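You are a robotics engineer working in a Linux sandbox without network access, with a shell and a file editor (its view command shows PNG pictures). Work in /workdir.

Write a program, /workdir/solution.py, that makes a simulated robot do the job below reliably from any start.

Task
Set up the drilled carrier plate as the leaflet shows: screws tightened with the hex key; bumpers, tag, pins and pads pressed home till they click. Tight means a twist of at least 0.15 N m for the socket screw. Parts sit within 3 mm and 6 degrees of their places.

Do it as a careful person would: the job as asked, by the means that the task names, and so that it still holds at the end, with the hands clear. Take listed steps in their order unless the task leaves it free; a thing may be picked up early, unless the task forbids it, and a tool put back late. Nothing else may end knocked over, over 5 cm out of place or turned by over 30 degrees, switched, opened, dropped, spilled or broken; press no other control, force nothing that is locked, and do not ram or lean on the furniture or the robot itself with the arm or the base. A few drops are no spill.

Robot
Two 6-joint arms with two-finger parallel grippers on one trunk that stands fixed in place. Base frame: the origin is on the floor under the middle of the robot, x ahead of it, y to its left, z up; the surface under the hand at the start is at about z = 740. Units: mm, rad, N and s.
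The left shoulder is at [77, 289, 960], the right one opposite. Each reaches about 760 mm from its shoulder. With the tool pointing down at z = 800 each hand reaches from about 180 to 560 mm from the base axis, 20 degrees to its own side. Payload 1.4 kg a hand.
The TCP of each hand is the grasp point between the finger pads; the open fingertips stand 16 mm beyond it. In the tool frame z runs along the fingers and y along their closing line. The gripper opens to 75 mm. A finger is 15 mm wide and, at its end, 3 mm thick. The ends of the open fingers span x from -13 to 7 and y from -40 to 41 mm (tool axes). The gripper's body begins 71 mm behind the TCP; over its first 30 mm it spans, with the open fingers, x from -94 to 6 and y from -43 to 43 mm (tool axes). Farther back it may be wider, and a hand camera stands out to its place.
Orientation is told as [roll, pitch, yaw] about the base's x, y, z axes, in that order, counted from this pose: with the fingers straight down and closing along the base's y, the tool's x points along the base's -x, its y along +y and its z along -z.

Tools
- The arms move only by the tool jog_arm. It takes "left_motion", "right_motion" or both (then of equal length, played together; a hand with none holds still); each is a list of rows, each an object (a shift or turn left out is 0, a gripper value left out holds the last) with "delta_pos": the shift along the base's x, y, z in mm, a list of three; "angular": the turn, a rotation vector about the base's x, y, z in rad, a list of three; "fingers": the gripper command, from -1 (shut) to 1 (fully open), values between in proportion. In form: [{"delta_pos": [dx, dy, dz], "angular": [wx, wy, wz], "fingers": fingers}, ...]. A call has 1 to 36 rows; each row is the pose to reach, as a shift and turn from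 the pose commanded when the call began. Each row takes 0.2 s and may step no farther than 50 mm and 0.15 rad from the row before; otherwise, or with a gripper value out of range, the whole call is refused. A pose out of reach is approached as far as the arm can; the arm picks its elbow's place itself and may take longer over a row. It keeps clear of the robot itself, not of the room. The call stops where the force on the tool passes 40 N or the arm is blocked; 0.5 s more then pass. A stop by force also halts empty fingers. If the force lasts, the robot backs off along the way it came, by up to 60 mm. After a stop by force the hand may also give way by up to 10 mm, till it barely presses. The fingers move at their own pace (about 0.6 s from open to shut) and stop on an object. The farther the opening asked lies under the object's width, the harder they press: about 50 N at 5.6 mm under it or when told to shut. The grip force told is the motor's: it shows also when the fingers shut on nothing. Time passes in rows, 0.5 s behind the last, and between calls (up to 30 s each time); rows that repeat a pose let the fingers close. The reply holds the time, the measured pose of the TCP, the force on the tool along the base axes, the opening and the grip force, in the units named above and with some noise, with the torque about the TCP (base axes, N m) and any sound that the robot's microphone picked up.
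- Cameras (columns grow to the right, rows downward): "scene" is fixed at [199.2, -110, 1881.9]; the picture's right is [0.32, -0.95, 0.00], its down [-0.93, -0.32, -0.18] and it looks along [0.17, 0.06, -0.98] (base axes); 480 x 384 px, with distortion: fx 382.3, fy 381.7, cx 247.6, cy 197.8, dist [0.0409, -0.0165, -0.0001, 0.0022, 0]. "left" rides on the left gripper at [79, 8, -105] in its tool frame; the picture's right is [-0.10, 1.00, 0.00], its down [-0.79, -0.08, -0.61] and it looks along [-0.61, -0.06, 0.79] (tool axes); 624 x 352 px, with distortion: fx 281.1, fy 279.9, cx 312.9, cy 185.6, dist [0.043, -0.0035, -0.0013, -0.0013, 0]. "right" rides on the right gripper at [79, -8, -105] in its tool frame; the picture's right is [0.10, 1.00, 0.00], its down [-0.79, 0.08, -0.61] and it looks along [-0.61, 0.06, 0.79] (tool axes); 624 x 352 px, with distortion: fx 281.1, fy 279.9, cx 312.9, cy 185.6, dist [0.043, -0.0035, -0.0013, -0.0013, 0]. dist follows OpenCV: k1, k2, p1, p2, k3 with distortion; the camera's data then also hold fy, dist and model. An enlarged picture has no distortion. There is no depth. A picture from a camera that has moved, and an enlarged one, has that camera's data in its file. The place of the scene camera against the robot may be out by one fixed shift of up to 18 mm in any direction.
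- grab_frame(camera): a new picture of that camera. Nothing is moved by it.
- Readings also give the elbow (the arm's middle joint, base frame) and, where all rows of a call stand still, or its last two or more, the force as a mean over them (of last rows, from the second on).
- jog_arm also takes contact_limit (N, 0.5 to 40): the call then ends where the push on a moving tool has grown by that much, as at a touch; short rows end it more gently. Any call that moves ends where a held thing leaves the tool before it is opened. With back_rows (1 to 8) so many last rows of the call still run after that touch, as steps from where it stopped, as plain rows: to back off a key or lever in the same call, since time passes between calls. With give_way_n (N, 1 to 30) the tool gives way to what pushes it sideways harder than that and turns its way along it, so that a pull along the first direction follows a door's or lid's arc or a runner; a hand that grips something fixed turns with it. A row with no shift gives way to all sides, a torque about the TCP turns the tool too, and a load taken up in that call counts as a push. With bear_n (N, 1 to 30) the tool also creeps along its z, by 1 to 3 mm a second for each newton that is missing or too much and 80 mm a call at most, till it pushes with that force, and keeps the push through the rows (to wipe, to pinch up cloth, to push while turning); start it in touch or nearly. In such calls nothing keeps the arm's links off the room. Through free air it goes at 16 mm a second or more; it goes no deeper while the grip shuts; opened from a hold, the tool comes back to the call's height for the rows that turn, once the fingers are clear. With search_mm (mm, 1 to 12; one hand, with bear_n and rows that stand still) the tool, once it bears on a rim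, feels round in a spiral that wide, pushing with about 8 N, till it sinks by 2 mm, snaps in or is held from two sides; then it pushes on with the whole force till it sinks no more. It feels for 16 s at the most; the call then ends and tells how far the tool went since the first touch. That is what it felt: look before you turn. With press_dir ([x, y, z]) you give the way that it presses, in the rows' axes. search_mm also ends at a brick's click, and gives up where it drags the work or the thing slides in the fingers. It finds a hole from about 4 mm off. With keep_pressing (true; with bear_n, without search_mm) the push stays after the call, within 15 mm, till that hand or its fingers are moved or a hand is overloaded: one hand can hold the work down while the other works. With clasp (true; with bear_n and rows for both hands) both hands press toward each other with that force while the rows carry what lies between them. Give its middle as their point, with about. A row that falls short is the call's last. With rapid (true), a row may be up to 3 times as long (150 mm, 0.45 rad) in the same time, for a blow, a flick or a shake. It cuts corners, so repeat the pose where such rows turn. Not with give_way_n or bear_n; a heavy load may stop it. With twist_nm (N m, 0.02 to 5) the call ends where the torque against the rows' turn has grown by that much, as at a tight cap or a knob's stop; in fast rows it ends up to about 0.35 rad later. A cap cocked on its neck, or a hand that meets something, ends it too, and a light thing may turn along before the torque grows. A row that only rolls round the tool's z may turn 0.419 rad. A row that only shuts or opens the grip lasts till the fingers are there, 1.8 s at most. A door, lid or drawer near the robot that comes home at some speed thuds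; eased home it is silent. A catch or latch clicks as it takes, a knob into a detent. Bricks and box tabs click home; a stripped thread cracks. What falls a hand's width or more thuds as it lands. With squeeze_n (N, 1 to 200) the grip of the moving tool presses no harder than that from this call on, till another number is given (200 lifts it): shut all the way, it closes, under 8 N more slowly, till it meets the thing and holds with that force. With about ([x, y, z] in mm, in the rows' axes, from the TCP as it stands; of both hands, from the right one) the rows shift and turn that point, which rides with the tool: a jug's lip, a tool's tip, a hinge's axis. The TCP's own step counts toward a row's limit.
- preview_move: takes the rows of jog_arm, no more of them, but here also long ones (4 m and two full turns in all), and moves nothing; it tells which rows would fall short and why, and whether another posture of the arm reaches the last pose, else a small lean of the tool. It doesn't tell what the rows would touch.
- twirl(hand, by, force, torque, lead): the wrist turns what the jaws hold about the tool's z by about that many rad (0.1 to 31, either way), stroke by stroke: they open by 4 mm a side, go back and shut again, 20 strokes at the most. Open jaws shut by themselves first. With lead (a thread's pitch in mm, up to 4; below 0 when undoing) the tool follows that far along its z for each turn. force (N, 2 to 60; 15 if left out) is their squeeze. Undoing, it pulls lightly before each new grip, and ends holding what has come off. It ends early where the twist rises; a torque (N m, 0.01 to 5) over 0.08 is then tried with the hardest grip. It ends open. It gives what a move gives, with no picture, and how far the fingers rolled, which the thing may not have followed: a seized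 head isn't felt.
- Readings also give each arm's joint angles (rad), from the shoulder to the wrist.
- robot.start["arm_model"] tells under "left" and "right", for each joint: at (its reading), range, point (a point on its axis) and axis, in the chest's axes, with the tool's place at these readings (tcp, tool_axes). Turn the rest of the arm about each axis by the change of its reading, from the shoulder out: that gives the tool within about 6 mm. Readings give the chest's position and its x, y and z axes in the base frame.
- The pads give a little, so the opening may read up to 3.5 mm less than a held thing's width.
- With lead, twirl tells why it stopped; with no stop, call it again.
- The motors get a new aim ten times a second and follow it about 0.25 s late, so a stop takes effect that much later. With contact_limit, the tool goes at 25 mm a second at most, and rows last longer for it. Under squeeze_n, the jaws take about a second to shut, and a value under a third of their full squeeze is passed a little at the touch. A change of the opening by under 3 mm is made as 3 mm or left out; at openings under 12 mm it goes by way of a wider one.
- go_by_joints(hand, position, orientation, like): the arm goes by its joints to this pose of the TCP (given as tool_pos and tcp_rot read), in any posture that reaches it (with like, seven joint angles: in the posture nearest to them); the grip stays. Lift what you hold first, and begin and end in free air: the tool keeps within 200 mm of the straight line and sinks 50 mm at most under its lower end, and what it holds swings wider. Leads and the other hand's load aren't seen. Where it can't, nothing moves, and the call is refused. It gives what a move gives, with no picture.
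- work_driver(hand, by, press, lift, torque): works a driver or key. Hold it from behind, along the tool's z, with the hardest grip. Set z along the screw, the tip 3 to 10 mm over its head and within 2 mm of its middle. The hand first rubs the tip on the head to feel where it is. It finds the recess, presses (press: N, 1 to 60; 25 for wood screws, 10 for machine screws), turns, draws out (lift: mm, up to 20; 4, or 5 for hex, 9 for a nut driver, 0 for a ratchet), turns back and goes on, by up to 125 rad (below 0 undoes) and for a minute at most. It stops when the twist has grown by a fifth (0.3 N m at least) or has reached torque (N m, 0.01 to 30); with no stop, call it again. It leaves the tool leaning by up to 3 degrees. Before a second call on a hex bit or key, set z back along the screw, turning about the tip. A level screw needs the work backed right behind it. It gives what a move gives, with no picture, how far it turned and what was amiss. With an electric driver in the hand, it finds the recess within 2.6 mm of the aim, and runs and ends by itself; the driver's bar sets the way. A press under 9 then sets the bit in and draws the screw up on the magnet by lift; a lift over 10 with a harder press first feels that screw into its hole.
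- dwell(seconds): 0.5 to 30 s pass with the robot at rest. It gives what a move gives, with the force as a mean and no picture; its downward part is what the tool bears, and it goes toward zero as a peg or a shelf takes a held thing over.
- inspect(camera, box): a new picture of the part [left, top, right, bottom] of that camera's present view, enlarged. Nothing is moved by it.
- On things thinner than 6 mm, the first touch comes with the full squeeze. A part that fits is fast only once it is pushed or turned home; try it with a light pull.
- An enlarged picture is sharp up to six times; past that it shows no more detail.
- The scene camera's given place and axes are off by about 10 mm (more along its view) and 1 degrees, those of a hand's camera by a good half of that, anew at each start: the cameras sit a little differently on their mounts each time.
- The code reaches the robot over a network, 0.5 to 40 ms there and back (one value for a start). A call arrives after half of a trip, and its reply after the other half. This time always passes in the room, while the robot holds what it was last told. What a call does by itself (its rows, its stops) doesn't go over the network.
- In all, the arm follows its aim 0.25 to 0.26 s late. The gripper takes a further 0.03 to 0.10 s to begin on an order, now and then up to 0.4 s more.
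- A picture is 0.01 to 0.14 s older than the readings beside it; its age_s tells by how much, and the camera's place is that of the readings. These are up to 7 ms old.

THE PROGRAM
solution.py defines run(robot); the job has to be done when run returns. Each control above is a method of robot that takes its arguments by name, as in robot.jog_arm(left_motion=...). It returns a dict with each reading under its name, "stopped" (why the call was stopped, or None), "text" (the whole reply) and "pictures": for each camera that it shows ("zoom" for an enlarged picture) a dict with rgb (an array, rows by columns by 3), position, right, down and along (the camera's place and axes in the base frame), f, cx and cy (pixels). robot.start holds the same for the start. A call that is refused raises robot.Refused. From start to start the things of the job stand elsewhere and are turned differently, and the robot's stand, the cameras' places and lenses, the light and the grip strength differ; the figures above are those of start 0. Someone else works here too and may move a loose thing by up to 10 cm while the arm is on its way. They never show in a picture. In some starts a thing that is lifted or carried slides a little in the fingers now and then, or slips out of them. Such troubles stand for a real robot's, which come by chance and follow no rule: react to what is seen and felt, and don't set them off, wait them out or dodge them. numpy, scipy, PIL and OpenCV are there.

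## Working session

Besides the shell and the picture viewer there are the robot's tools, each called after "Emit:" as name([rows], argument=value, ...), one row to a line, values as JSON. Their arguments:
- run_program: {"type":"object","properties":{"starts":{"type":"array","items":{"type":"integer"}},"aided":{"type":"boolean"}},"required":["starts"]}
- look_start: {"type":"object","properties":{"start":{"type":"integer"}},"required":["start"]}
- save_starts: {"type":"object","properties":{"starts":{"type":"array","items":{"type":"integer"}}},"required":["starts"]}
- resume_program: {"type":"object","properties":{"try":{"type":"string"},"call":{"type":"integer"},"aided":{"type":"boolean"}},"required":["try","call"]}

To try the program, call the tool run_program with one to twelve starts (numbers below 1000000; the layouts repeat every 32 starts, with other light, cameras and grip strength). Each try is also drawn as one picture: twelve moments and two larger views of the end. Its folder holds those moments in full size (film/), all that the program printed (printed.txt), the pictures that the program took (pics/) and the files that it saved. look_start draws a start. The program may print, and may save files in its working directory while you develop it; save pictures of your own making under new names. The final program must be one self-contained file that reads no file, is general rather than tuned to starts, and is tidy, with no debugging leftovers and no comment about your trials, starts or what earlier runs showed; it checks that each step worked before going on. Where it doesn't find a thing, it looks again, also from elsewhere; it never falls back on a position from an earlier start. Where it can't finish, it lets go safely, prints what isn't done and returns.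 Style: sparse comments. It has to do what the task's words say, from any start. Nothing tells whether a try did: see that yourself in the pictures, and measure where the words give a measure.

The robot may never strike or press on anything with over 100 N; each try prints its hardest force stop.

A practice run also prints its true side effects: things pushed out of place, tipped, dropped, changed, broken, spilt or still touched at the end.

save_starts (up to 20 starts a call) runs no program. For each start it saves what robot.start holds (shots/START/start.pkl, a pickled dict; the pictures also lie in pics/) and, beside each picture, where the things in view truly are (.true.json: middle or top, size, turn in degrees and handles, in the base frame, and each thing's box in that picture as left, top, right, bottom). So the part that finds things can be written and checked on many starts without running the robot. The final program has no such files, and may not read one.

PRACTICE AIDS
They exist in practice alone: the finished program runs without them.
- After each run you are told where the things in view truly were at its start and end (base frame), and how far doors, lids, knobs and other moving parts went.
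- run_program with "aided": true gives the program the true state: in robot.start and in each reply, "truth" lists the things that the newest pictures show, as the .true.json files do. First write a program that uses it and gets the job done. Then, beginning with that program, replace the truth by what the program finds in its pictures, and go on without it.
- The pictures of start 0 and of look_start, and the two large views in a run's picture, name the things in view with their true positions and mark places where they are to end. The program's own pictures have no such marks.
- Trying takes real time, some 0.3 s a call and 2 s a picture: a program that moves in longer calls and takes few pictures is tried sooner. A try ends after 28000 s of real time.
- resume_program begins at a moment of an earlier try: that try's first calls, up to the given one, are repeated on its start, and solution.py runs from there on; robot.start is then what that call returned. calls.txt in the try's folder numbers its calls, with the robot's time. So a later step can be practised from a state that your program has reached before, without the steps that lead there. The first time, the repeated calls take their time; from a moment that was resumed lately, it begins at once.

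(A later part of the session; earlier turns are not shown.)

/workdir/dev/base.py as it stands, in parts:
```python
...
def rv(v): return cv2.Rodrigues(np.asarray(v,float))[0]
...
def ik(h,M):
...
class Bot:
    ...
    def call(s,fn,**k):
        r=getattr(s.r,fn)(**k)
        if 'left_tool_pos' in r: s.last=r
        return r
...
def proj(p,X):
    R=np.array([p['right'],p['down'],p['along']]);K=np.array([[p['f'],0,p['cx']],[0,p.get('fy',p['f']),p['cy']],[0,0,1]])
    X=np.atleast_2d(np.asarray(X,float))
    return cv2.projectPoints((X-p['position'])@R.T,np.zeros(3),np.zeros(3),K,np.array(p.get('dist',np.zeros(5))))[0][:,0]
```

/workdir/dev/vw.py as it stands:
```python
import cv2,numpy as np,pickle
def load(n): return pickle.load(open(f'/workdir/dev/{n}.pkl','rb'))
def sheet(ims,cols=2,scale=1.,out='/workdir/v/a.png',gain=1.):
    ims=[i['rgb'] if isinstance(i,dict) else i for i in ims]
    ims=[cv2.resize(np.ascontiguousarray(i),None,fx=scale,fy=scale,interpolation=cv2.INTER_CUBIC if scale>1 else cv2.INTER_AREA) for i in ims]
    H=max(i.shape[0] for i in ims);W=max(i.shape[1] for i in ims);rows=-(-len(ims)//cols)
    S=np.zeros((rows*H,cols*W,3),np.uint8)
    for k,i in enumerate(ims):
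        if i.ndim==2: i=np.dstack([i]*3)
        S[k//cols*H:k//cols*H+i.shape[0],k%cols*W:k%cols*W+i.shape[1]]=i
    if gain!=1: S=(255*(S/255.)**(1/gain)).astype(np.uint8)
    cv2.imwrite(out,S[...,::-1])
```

Emit:
run_program(starts=[1,2])

```text
start 1: the program ran to its end; ended at 145 s after 117 calls; force stops 0; side effects: none; picture: runs/007_start1/film.png
truly, at the start (base frame, mm): tall rest post middle [346.0, 155.0, 776.0], turned 49.0 degrees; tall rest post middle [630.0, 102.0, 776.0], turned 17.0 degrees; short rest post middle [634.0, 42.0, 766.0], turned -161.0 degrees; short rest post middle [329.0, -52.0, 766.0], turned -28.0 degrees; end guide middle [589.0, -251.0, 749.0], turned 69.0 degrees; end guide middle [715.0, -404.0, 749.0], turned -98.0 degrees; rest pad middle [638.0, -349.0, 747.0], turned 13.0 degrees; rest pad middle [358.0, -150.0, 747.0], turned -36.0 degrees; rest pad middle [479.0, -446.0, 755.0], turned 80.0 degrees; rest pad middle [318.0, -374.0, 747.0], turned -8.0 degrees; thin locating pin middle [484.0, 213.0, 792.0], turned -91.0 degrees; thick locating pin middle [427.0, 357.0, 752.0], turned 14.0 degrees; round data tag middle [467.0, 418.0, 751.0], turned -27.0 degrees; corner bumper middle [689.0, -342.0, 749.0], turned -42.0 degrees; corner bumper middle [331.0, -316.0, 749.0], turned 161.0 degrees; corner bumper middle [460.0, -571.0, 749.0], turned 93.0 degrees
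truly, at the end (base frame, mm): tall rest post middle [346.0, 155.0, 776.0], turned 49.0 degrees; tall rest post middle [630.0, 102.0, 776.0], turned 17.0 degrees; short rest post middle [634.0, 42.0, 766.0], turned -161.0 degrees; short rest post middle [329.0, -52.0, 766.0], turned -28.0 degrees; end guide middle [589.0, -251.0, 749.0], turned 69.0 degrees; end guide middle [715.0, -404.0, 749.0], turned -98.0 degrees; rest pad middle [638.0, -349.0, 747.0], turned 13.0 degrees; rest pad middle [358.0, -150.0, 747.0], turned -36.0 degrees; rest pad middle [479.0, -446.0, 755.0], turned 80.0 degrees; thin locating pin middle [484.0, 213.0, 792.0], turned -91.0 degrees; thick locating pin middle [427.0, 357.0, 752.0], turned 14.0 degrees; round data tag middle [467.0, 418.0, 751.0], turned -27.0 degrees; corner bumper middle [689.0, -342.0, 749.0], turned -42.0 degrees; corner bumper middle [331.0, -316.0, 749.0], turned 161.0 degrees; corner bumper middle [460.0, -571.0, 749.0], turned 93.0 degrees; corner bumper middle [563.0, -343.0, 749.0], turned 5.0 degrees

start 2: the program ran to its end; ended at 145 s after 117 calls; force stops 0; side effects: none; picture: runs/007_start2/film.png
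truly, at the start (base frame, mm): tall rest post middle [378.0, 228.0, 776.0], turned -94.0 degrees; tall rest post middle [348.0, 35.0, 776.0], turned -137.0 degrees; short rest post middle [350.0, 307.0, 766.0], turned -11.0 degrees; short rest post middle [352.0, 172.0, 766.0], turned -82.0 degrees; end guide middle [466.0, -428.0, 749.0], turned -17.0 degrees; end guide middle [579.0, -262.0, 749.0], turned -5.0 degrees; rest pad middle [362.0, -437.0, 747.0], turned -135.0 degrees; rest pad middle [485.0, -209.0, 755.0], turned -102.0 degrees; rest pad middle [332.0, -243.0, 747.0], turned -134.0 degrees; rest pad middle [545.0, -152.0, 747.0], turned 98.0 degrees; thin locating pin middle [465.0, 347.0, 792.0], turned -85.0 degrees; thick locating pin middle [308.0, 351.0, 752.0], turned 86.0 degrees; round data tag middle [333.0, 120.0, 751.0], turned -125.0 degrees; corner bumper middle [323.0, -55.0, 749.0], turned 33.0 degrees; corner bumper middle [612.0, -147.0, 749.0], turned 43.0 degrees; corner bumper middle [724.0, -324.0, 749.0], turned 57.0 degrees
truly, at the end (base frame, mm): tall rest post middle [378.0, 228.0, 776.0], turned -94.0 degrees; tall rest post middle [348.0, 35.0, 776.0], turned -137.0 degrees; short rest post middle [350.0, 307.0, 766.0], turned -11.0 degrees; short rest post middle [352.0, 172.0, 766.0], turned -82.0 degrees; end guide middle [466.0, -428.0, 749.0], turned -17.0 degrees; end guide middle [579.0, -262.0, 749.0], turned -5.0 degrees; rest pad middle [362.0, -437.0, 747.0], turned -135.0 degrees; rest pad middle [485.0, -209.0, 755.0], turned -102.0 degrees; rest pad middle [332.0, -243.0, 747.0], turned -134.0 degrees; rest pad middle [545.0, -152.0, 747.0], turned 98.0 degrees; thin locating pin middle [465.0,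 347.0, 792.0], turned -85.0 degrees; thick locating pin middle [308.0, 351.0, 752.0], turned 86.0 degrees; round data tag middle [333.0, 120.0, 751.0], turned -125.0 degrees; corner bumper middle [323.0, -55.0, 749.0], turned 33.0 degrees; corner bumper middle [612.0, -147.0, 749.0], turned 43.0 degrees; corner bumper middle [724.0, -324.0, 749.0], turned 57.0 degrees
```

```bash
cd /workdir/dev; python3 -c "
from vw import *
from base import *
np.set_printoptions(precision=1)
for h,tag,C,M,q,f,t,st in load('ex3_1')[:33]:
    print(tag,t,(ik(h,C)[0]-ik(h,M)[0])*1000,(C-M)[:3,3],f)
for n in (1,2):
  R=load(f'ex3_{n}')
  for k in range(3):
    E=np.array([(ik(h,C)[0]-ik(h,M)[0])*1000 for h,tag,C,M,*_ in R[39*k:39*k+39]]);P=np.array([(C-M)[:3,3] for h,tag,C,M,*_ in R[39*k:39*k+39]])
    print(n,k,'hi',E[3:31].max(0),'lo',E[3:31].min(0),'dith',E[31:].mean(0),E[31:].std(0),P[31:].std(0))
"
```

```text
big 4.5 [  0.2  -1.9  10.1 -10.2  -2.    4.6] [-0.2 -0.4 -1.8] [-5.7, 2.2, -0.9]
wait 5.3 [-0.3  0.2  7.1 -5.3 -2.   5.1] [-0.8 -0.4 -1.8] [-1.1, 0.0, 0.0]
wait 7.8 [-0.3 -0.3  8.  -5.7 -2.   5.2] [-0.9 -0.4 -1.8] [-1.9, 1.1, 0.0]
ramp 8.5 [-0.8  3.7 10.2  0.1  4.   3.6] [-2.7  1.2 -3.5] [3.3, -1.3, 0.6]
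ramp 9.2 [ 1.5  0.2 16.2 -3.5  4.1  8.4] [-2.9  2.1 -3.5] [4.0, -1.8, 0.7]
ramp 9.9 [ 1.1 -0.4  2.2 -3.1  7.9  4.8] [ 0.7  1.4 -0.4] [-6.3, 2.1, -0.6]
ramp 10.6 [ 3.7  3.7  4.5 -1.2  2.8  0.2] [-0.5  2.3 -2.4] [-2.3, 0.8, -0.3]
ramp 11.3 [ 3.  -1.9  5.9 -5.6  3.2  0.9] [ 0.5  1.6 -0.7] [-0.9, 1.0, -0.4]
ramp 12.0 [2.4 2.9 1.7 2.2 5.2 0.6] [-0.6  2.1 -1.2] [-0.2, -0.2, -0.1]
ramp 12.8 [ 2.8  8.  -5.1  9.5  4.8  7.2] [-1.   2.  -1.4] [5.6, -2.0, 0.0]
ramp 13.5 [ 3.3  1.6 -6.7  0.6 -1.1 -1.3] [1.8 0.6 0.7] [-5.4, 1.4, -0.5]
ramp 14.2 [-4.1 -3.1 -1.4 -4.2  0.6 -1. ] [ 1.1 -2.   1.2] [-6.0, 2.1, -1.5]
ramp 15.0 [-5.7 -4.6  0.3 -2.9 -3.6 -1.4] [ 0.  -3.   1.5] [2.9, -1.2, -0.9]
ramp 15.7 [-3.3 -9.3  1.8 -4.3 -7.5 -1.9] [ 0.4 -2.8  3. ] [6.0, -2.5, 0.4]
ramp 16.4 [-2.8 -9.1 -1.6 -4.8 -7.1 -2.3] [ 1.4 -2.9  3.6] [-0.9, 0.5, -0.3]
ramp 17.1 [ -3.3 -11.   10.9 -13.9  -2.7  -0.9] [ 0.7 -2.2  1.5] [-4.5, 1.9, -1.1]
ramp 17.8 [-4.3 -7.  -0.4 -3.6 -5.   0.1] [ 0.5 -3.   2.7] [-2.3, 0.3, -0.5]
ramp 18.5 [-0.8 -1.9 -6.6  1.5 -6.9 -1.4] [ 0.9 -1.9  2.2] [0.8, -1.1, 0.1]
ramp 19.2 [-2.3 -5.3  0.   1.1 -5.7 -4.9] [-0.5 -1.6  2.2] [6.0, -2.4, 0.0]
ramp 19.9 [-1.1 -7.9 -3.2 -0.2 -6.4 -8.1] [ 0.9 -1.6  3.9] [1.8, -0.7, -0.5]
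ramp 20.7 [-1.6 -9.6 -1.6 -2.6 -4.7 -6.6] [ 1.2 -1.8  4.2] [1.1, -0.8, -0.8]
ramp 21.4 [-0.8 -8.6  0.5 -7.2 -6.5 -2.4] [ 1.5 -2.1  3.3] [0.5, -0.4, 0.3]
ramp 22.1 [ -0.  -11.7   0.3  -7.3  -7.4  -2.2] [ 1.9 -2.   4.7] [-4.2, 2.1, -1.3]
ramp 22.8 [ -0.9 -11.   -1.1  -4.5  -4.1  -5.4] [ 1.6 -1.6  4.8] [-0.6, -0.5, -0.5]
ramp 23.6 [ 1.6 -1.8 -0.6 -0.1  1.9  4. ] [0.6 0.7 0.9] [-3.7, 2.8, -1.5]
ramp 24.3 [ 2.4  0.1  5.3 -3.3  3.8  6.3] [ 0.   1.5 -1.3] [-6.1, 2.5, -1.0]
ramp 25.0 [3.3 3.6 5.8 0.2 5.8 5.5] [-0.8  2.6 -2.8] [-1.0, 0.0, -0.7]
ramp 25.7 [5.8 2.7 3.  1.6 3.6 5. ] [-0.2  3.2 -1.7] [-5.9, 2.8, -1.4]
ramp 26.4 [3.8 2.9 5.4 1.2 3.8 4. ] [-1.   2.7 -2.3] [2.2, -0.8, 0.7]
ramp 27.2 [ 3.3  2.6  0.2  0.1  4.1 -0.4] [ 0.5  2.  -1.1] [-6.7, 2.6, -2.1]
ramp 28.0 [4.3 5.5 4.3 2.2 5.  0.5] [-1.   3.2 -3. ] [-1.1, 0.4, -0.7]
dither 30.5 [ 2.2 -7.9  6.6 -5.2  2.1  2.6] [0.6 1.  1.6] [-3.4, 1.3, -0.9]
dither 33.0 [-0.9  5.9 -6.1  3.6  3.3 -1.1] [ 0.3  0.1 -0.9] [4.2, -1.8, -0.6]
1 0 hi [ 5.8  8.  16.2  9.5  7.9  8.4] lo [ -5.7 -11.7  -6.7 -13.9  -7.5  -8.1] dith [ 0.8 -2.8  2.5 -1.   1.3  0.8] [2.5 4.  5.8 4.5 2.1 2. ] [0.6 0.9 1.5]
1 1 hi [ 5.6  8.6 22.8 10.2  9.3  9.3] lo [ -6.5 -18.1 -14.6 -20.1  -7.1  -7.4] dith [ 1.3 -3.3  4.7 -2.4  1.5  1.8] [0.9 5.  9.8 6.1 2.9 1.7] [0.7 0.5 2. ]
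1 2 hi [ 7.7 10.1  7.8 10.4  8.   5.5] lo [ -3.3 -11.2  -9.1 -14.5  -8.7  -8. ] dith [ 2.1  0.4 -1.   0.6 -0.7 -3.7] [2.2 2.5 3.  2.9 1.6 2. ] [0.4 0.6 0.5]
2 0 hi [ 5.8  9.3 15.4 11.5  6.8  7.3] lo [ -4.6 -12.5  -8.9 -11.6  -7.6  -6.7] dith [ 1.1  0.4 -3.5  1.3  0.5 -0. ] [2.4 3.7 4.4 2.5 0.6 1.5] [0.7 0.9 1.4]
2 1 hi [ 8.1 13.8 19.3 15.9  8.9  6.4] lo [ -5.  -15.3 -20.8 -16.2 -10.9  -7.1] dith [ 0.5  0.6 -4.7  3.1 -0.7 -0.1] [1.5 5.8 9.6 6.3 1.8 2.2] [0.8 0.8 1. ]
2 2 hi [ 3.9 10.   2.1  8.6  9.3  7.4] lo [-6.7 -8.4 -7.3 -6.8 -7.  -4.5] dith [-0.2  0.8 -0.4  0.6  3.3  1.3] [1.6 2.1 2.5 2.6 1.9 2.7] [0.6 0.5 0.6]
```

```bash
cd /workdir
cd dev; cat > cal0.py <<'E'
from vw import *
from base import *
import json
from scipy.optimize import least_squares
def truecam(s,c='scene'):
    d=pickle.load(open(f'../shots/{s}/start.pkl','rb'));p=d['pictures'][c]
    Ts=[t for t in json.load(open(f'../shots/{s}/pics/000_{c}.true.json'))['things'] if 'box' in t and t['tilt']==0 and t['name'] in('rest pad','corner bumper','round data tag','short rest post','tall rest post','thin locating pin')]
    X=np.array([t['centre'] for t in Ts]);b=np.array([t['box'] for t in Ts]);u=(b[:,:2]+b[:,2:])/2
    R0=np.array([p['right'],p['down'],p['along']])
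    def cam(x):
        R=R0@rv(x[:3]);return dict(p,right=R[0],down=R[1],along=R[2],position=p['position']+x[3:])
    r=least_squares(lambda x:np.r_[(proj(cam(x),X)-u).ravel()/.4,x[:3]/.02,x[3:]/12],np.zeros(6),loss='soft_l1',x_scale=[.01]*3+[10]*3)
    return cam(r.x),r
def rect(p,c,z,org,yaw,size,res):
    q=dict(p,**{k:c[k] for k in('right','down','along','position')})
    v,u=np.mgrid[:int(size[1]*res),:int(size[0]*res)];a=(u+.5)/res-size[0]/2;bb=size[1]/2-(v+.5)/res
    X=np.stack([org[0]+bb*np.cos(yaw)+a*np.sin(yaw),org[1]+bb*np.sin(yaw)-a*np.cos(yaw),0*a+z],-1)
    Xc=(X-q['position'])@np.array([q['right'],q['down'],q['along']]).T
    x=Xc[...,:2]/Xc[...,2:]
    if 'dist' in q:
        k=q['dist'];r2=(x**2).sum(-1,keepdims=True);x=x*(1+k[0]*r2+k[1]*r2*r2)
    return cv2.remap(p['rgb'],(x[...,0]*q['f']+q['cx']).astype('f4'),(x[...,1]*q.get('fy',q['f'])+q['cy']).astype('f4'),cv2.INTER_CUBIC)
if __name__=='__main__':
    c,r=truecam(0);print(r.x,r.fun.round(1))
    L=load('ex1');im=rect(L[6],c,764,(445,55),0,(310,210),6)
    for g in range(-150,151,10):
        k=6 if g%50 else 20
        cv2.line(im,(int((g+155)*6),0),(int((g+155)*6),k),(255,255,0));cv2.line(im,(0,int((105-g)*6)),(k,int((105-g)*6)),(255,255,0))
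    sheet([im],1,1,gain=1.6)
E
python3 cal0.py
```

```text
[-0.01  0.01  0.   -8.41 14.54 -5.09] [ 0.2  0.5 -0.5  0.6  1.  -1.1  0.2 -0.5 -1.3 -0.1 -0.5 -0.9  0.4  0.1  0.1  0.5  0.   0.2  0.   0.2 -0.3  0.3  0.2 -0.7  1.2 -0.4]
```

View /workdir/v/a.png

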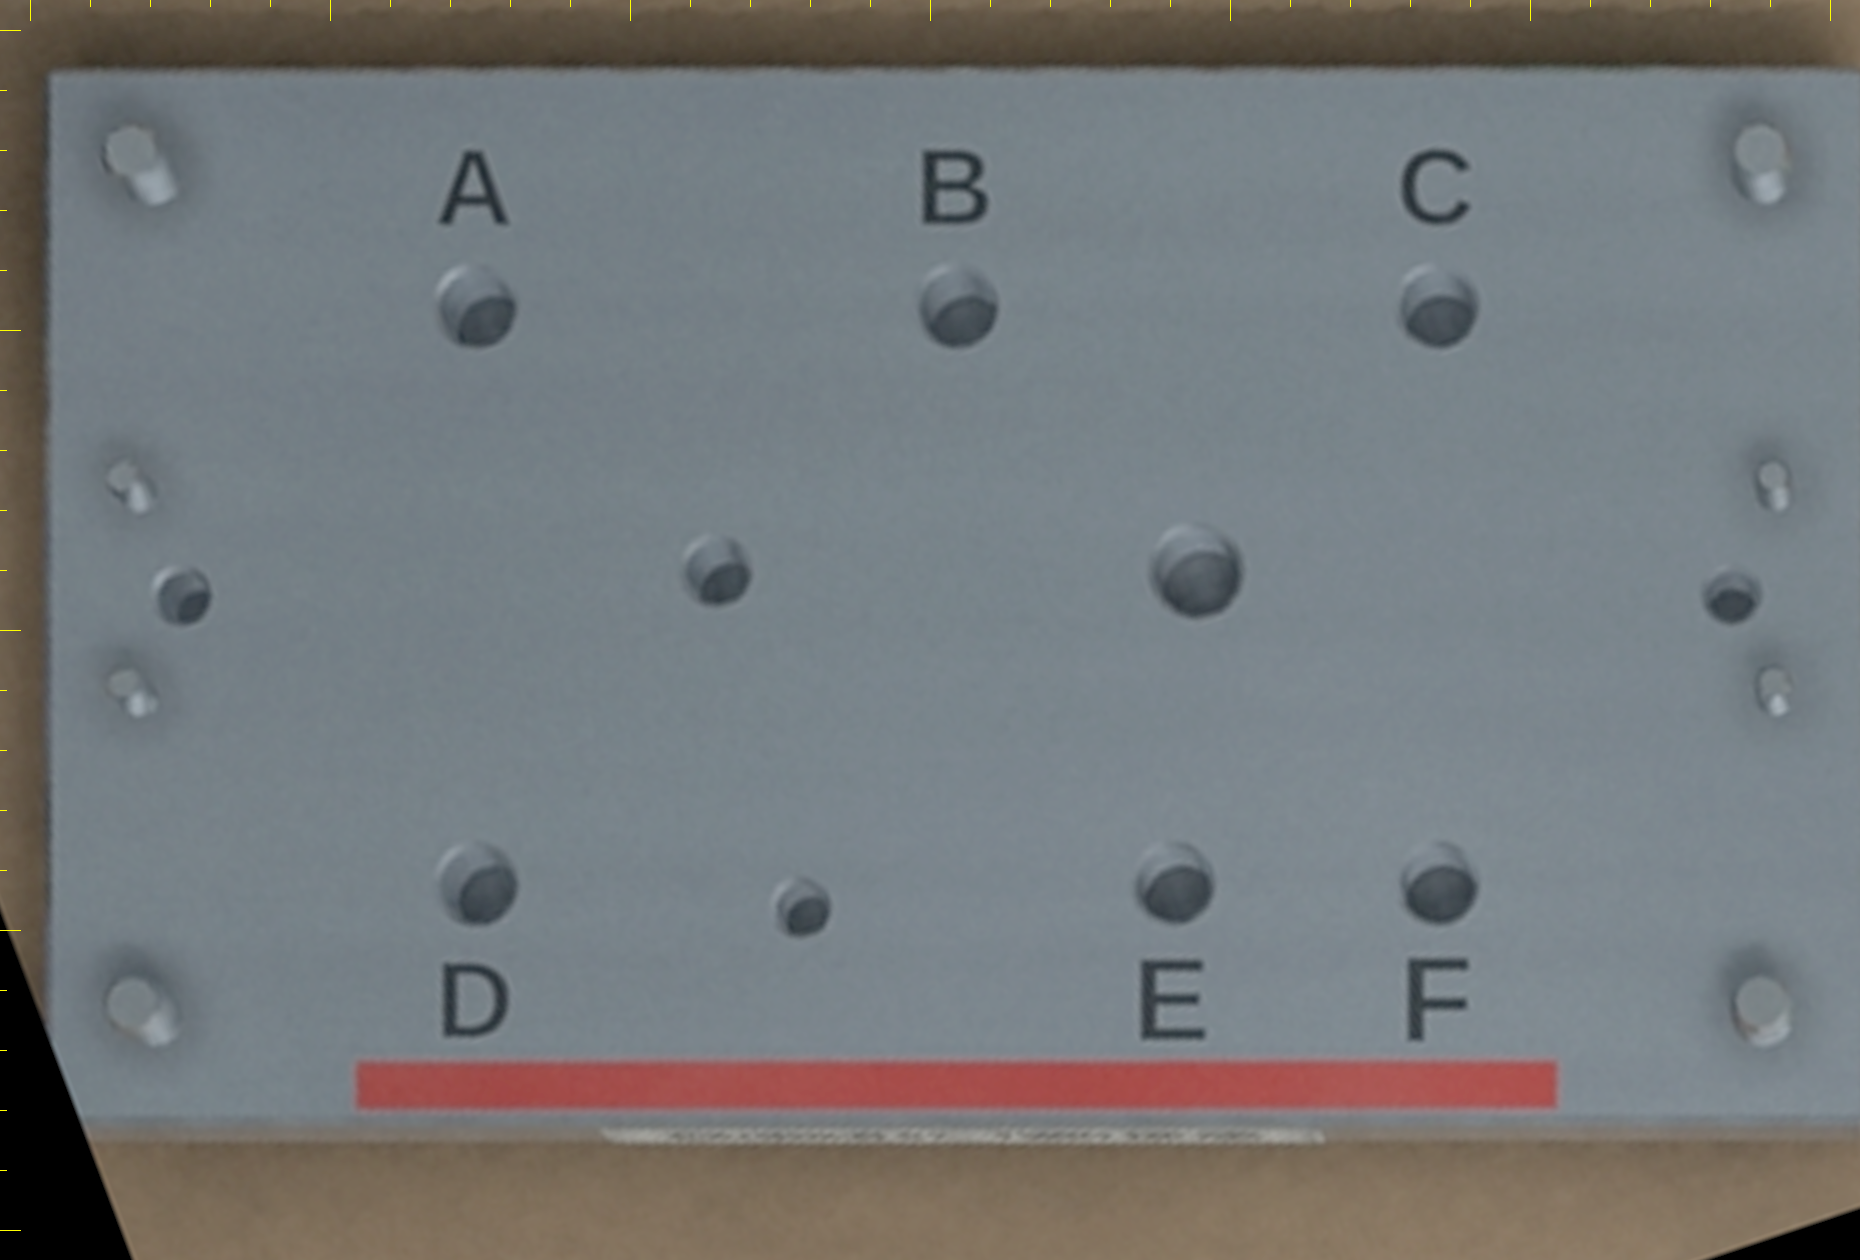

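```bash
cd /workdir/dev; cat > fing.py <<'E'
from cal0 import *
c,_=truecam(0)
G=[p for p in load('ex2_0') if p['tag']=='g']
def rect2(p,M,org,ex,ey,size,res):
    v,u=np.mgrid[:int(size[1]*res),:int(size[0]*res)]
    X=app(M,np.array(org)+(u/res)[...,None]*ex+(v/res)[...,None]*ey)
    Xc=(X-c['position'])@np.array([c['right'],c['down'],c['along']]).T;x=Xc[...,:2]/Xc[...,2:]
    im=cv2.remap(p['rgb'],(x[...,0]*p['f']+p['cx']).astype('f4'),(x[...,1]*p['f']+p['cy']).astype('f4'),cv2.INTER_CUBIC)
    o=im.copy()
    for g in range(0,400,20): cv2.line(o,(int(g*res),0),(int(g*res),2000),(255,255,0));cv2.line(o,(0,int(g*res)),(2000,int(g*res)),(255,255,0))
    return cv2.addWeighted(im,.85,o,.15,0)
def tool(p): r=p['read'];return T(Ro.from_euler('xyz',r['left_tcp_rot']).as_matrix()@DOWN,r['left_tool_pos'])
ex,ey,ez=np.eye(3)
print(tool(G[7]), inv(tool(G[7]))@np.r_[c['position'],1],inv(tool(G[1]))@np.r_[c['position'],1])
sheet([rect2(G[7],tool(G[7]),(-100,0,-100),ex,ez,(140,140),6),rect2(G[6],tool(G[6]),(-120,0,-240),ex,ez,(280,280),3),rect2(G[3],tool(G[3]),(0,-80,-100),ey,ez,(140,140),6),rect2(G[0],tool(G[0]),(-20,-140,-240),ey,ez,(280,280),3)],2,1,gain=1.7)
E
python3 fing.py
```

```text
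[[  -0.48   -0.15    0.87  481.1 ]
 [  -0.88    0.08   -0.47   20.1 ]
 [   0.     -0.99   -0.17 1129.4 ]
 [   0.      0.      0.      1.  ]] [ 241.45 -702.04 -324.18    1.  ] [-699.33 -241.11 -313.32    1.  ]
```

View /workdir/v/a.png

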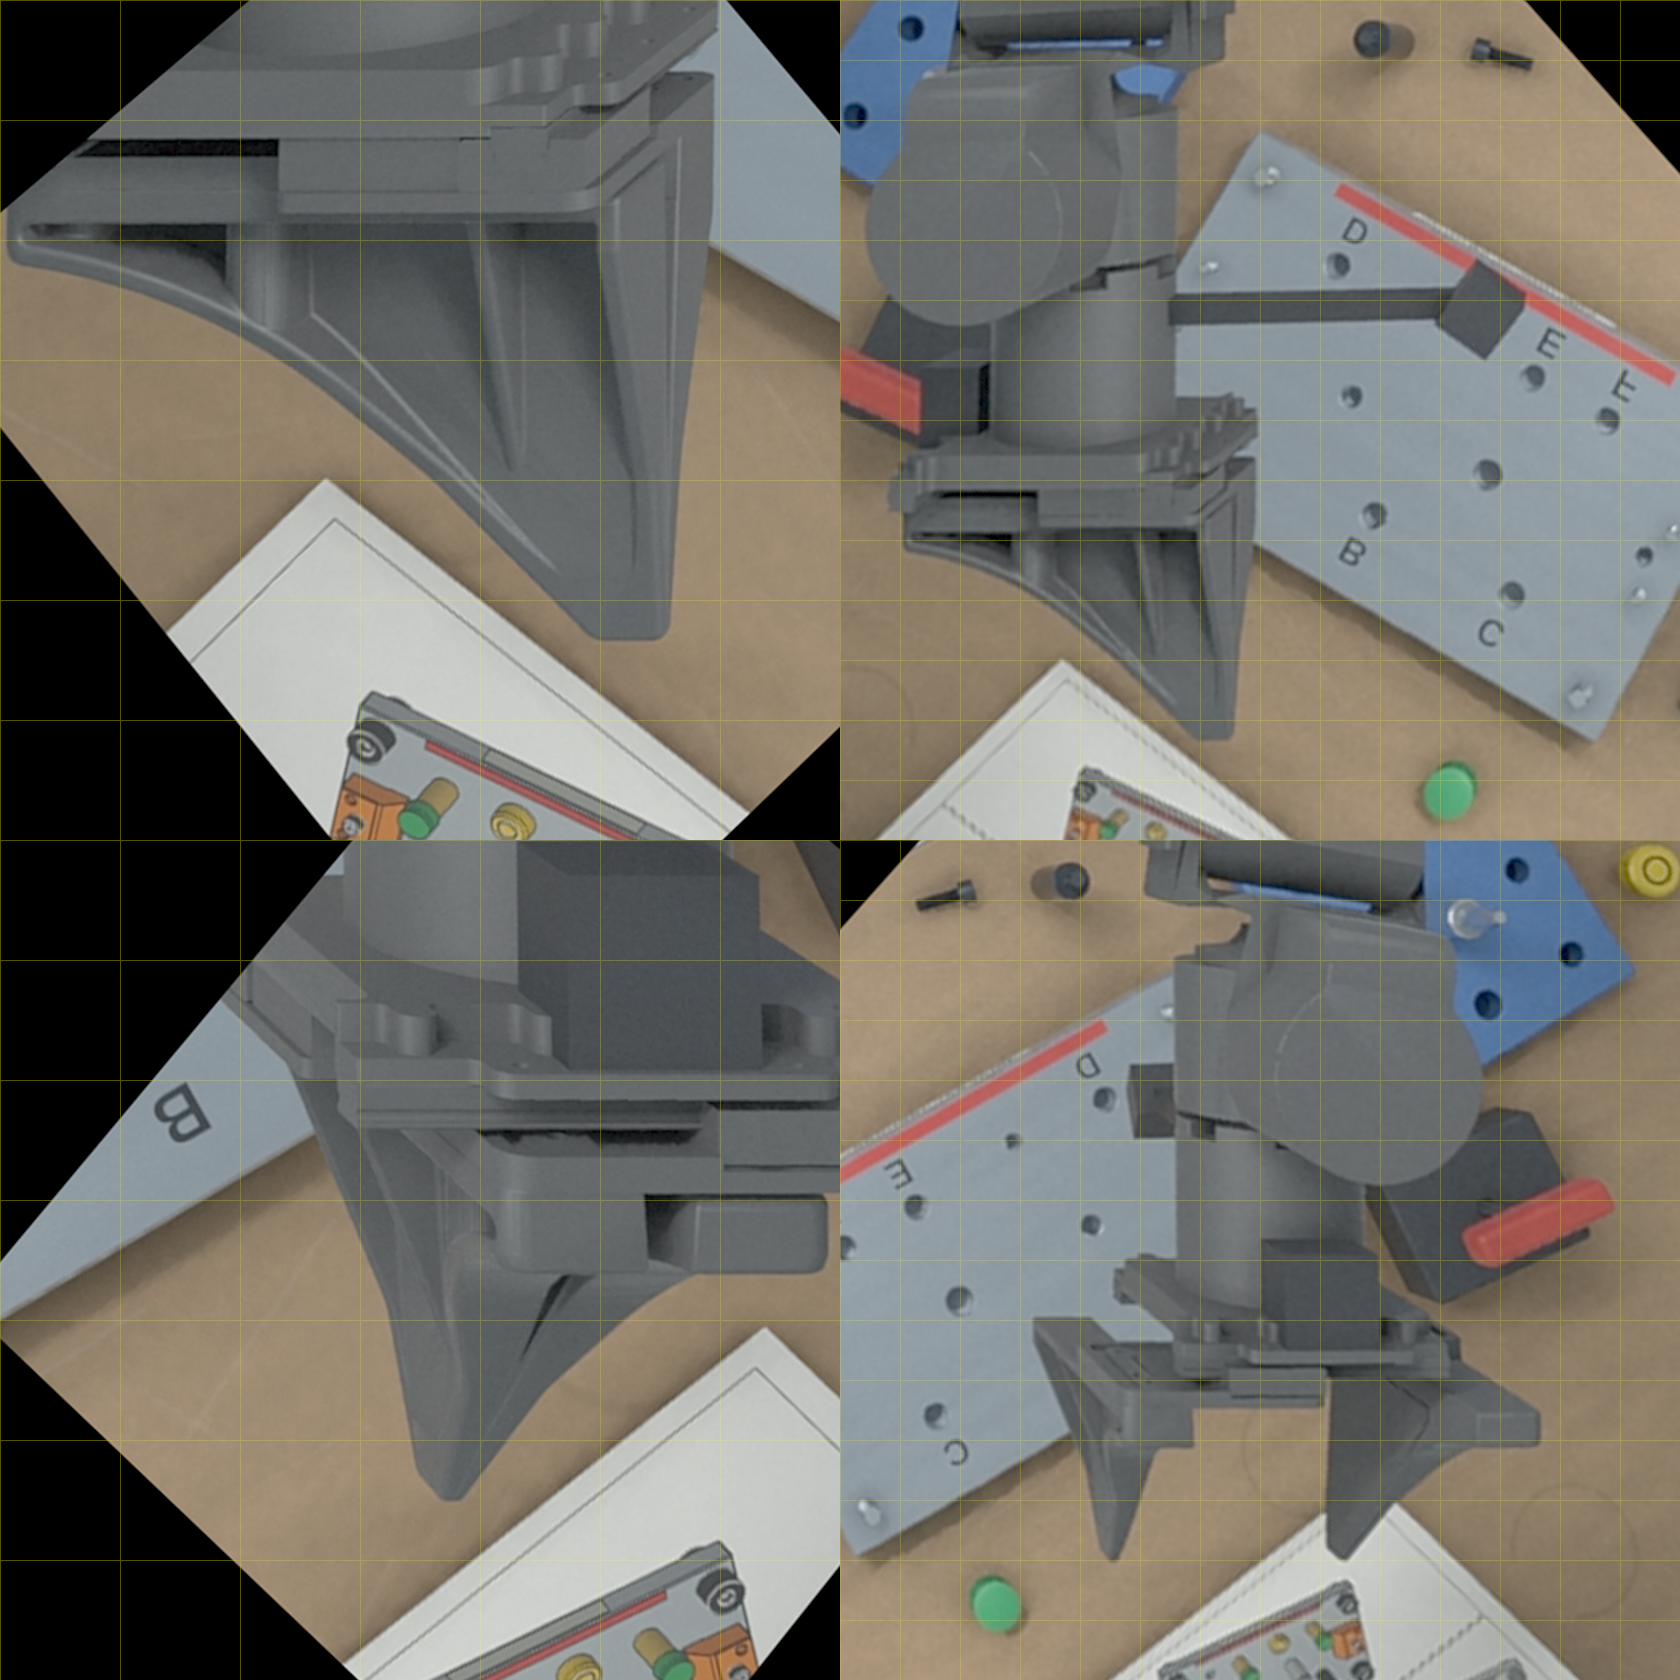

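```bash
cd /workdir/dev; cat > let.py <<'E'
from cal0 import *
c,r=truecam(0);L=load('ex1')
acc=[]
im=rect(L[6],c,764,(445,55),0,(310,210),12).astype('f4').mean(2)
im=cv2.GaussianBlur(im,(0,0),1.5)
for n,(u,v) in dict(A=(474,188),B=(955,188),C=(1436,188),D=(476,1000),E=(1172,1000),F=(1438,1000)).items():
    u*=2;v*=2;sub=im[v-100:v+100,u-100:u+100];th=.47*np.median(sub)+.53*np.percentile(sub,2)
    cs,_=cv2.findContours((sub<th).astype('u1'),cv2.RETR_LIST,cv2.CHAIN_APPROX_NONE)
    for k in cs:
        q=cv2.approxPolyDP(k,2.5,True)[:,0]+[u-100+.5,v-100+.5]
        P=np.c_[(595.5*2-q[:,1])/12,(957.5*2-q[:,0])/12]
        print(n,len(P),' '.join(f'{a:.1f},{b:.1f}' for a,b in P))
E
python3 let.py
```

```text
A 7 72.0,81.0 71.5,80.1 67.5,78.7 66.7,78.9 66.5,79.3 66.5,82.0 67.1,82.7
A 12 73.9,81.9 62.9,86.1 62.2,86.1 62.0,84.5 64.6,83.5 65.1,83.0 65.2,78.9 64.5,77.8 62.1,76.8 62.0,75.3 63.0,75.3 73.7,79.3
B 9 67.0,3.5 67.7,2.6 67.5,-1.1 66.4,-2.8 65.0,-2.9 64.3,-2.5 63.6,-1.5 63.4,2.7 64.1,3.5
B 9 72.0,3.5 72.7,2.8 72.5,-1.0 71.8,-2.0 70.5,-2.2 69.6,-1.8 69.1,-1.1 68.9,2.5 69.6,3.5
B 16 73.9,5.4 73.5,5.6 62.4,5.5 62.0,4.9 62.0,-0.5 62.3,-2.5 63.0,-3.8 64.1,-4.7 66.1,-4.9 67.2,-4.2 68.2,-2.5 70.5,-4.1 71.8,-4.1 72.8,-3.6 73.5,-2.7 74.0,-1.0
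C 29 73.5,-76.9 72.0,-75.1 69.9,-74.3 66.7,-74.2 64.5,-74.9 63.0,-76.3 62.2,-77.9 61.9,-80.1 62.5,-83.0 63.9,-84.7 65.0,-85.1 65.4,-84.7 65.5,-83.8 64.0,-82.4 63.5,-81.3 63.5,-79.4 64.0,-77.8 65.1,-76.8 66.3,-76.3 69.8,-76.3 71.4,-77.0 72.6,-79.0 72.5,-81.6 70.9,-83.8 71.3,-85.0 72.0,-84.9 73.5,-83.1 74.0,-81.7 74.2,-79.3
D 13 -62.9,83.0 -62.9,80.7 -63.2,79.4 -64.2,78.0 -65.4,77.3 -67.4,77.0 -69.0,77.1 -70.7,78.0 -71.8,79.6 -72.1,81.0 -72.0,83.0 -71.4,83.6 -63.9,83.6
D 13 -61.5,85.4 -62.5,85.6 -73.1,85.5 -73.5,84.9 -73.5,80.5 -72.3,77.1 -70.8,75.9 -68.3,75.0 -65.5,75.1 -63.8,76.0 -62.7,77.0 -61.8,78.9 -61.5,81.3
E 23 -61.0,-31.0 -61.5,-30.7 -73.6,-30.8 -73.9,-31.0 -73.7,-41.0 -72.7,-41.1 -72.3,-40.6 -72.4,-33.6 -71.6,-32.9 -68.6,-33.0 -68.0,-33.5 -68.0,-39.8 -67.4,-40.2 -66.5,-39.8 -66.6,-33.8 -66.4,-33.1 -66.0,-32.9 -62.8,-33.0 -62.4,-33.6 -62.5,-40.3 -61.9,-40.8 -61.1,-40.6 -60.9,-40.0
F 18 -60.7,-84.7 -60.8,-75.4 -61.9,-75.1 -73.2,-75.2 -74.0,-75.5 -74.0,-77.5 -70.0,-77.5 -69.0,-78.0 -69.0,-83.9 -68.5,-84.8 -67.8,-84.8 -67.2,-84.2 -67.2,-78.0 -66.1,-77.5 -62.5,-77.8 -62.3,-78.1 -62.4,-84.5 -61.9,-85.0
```

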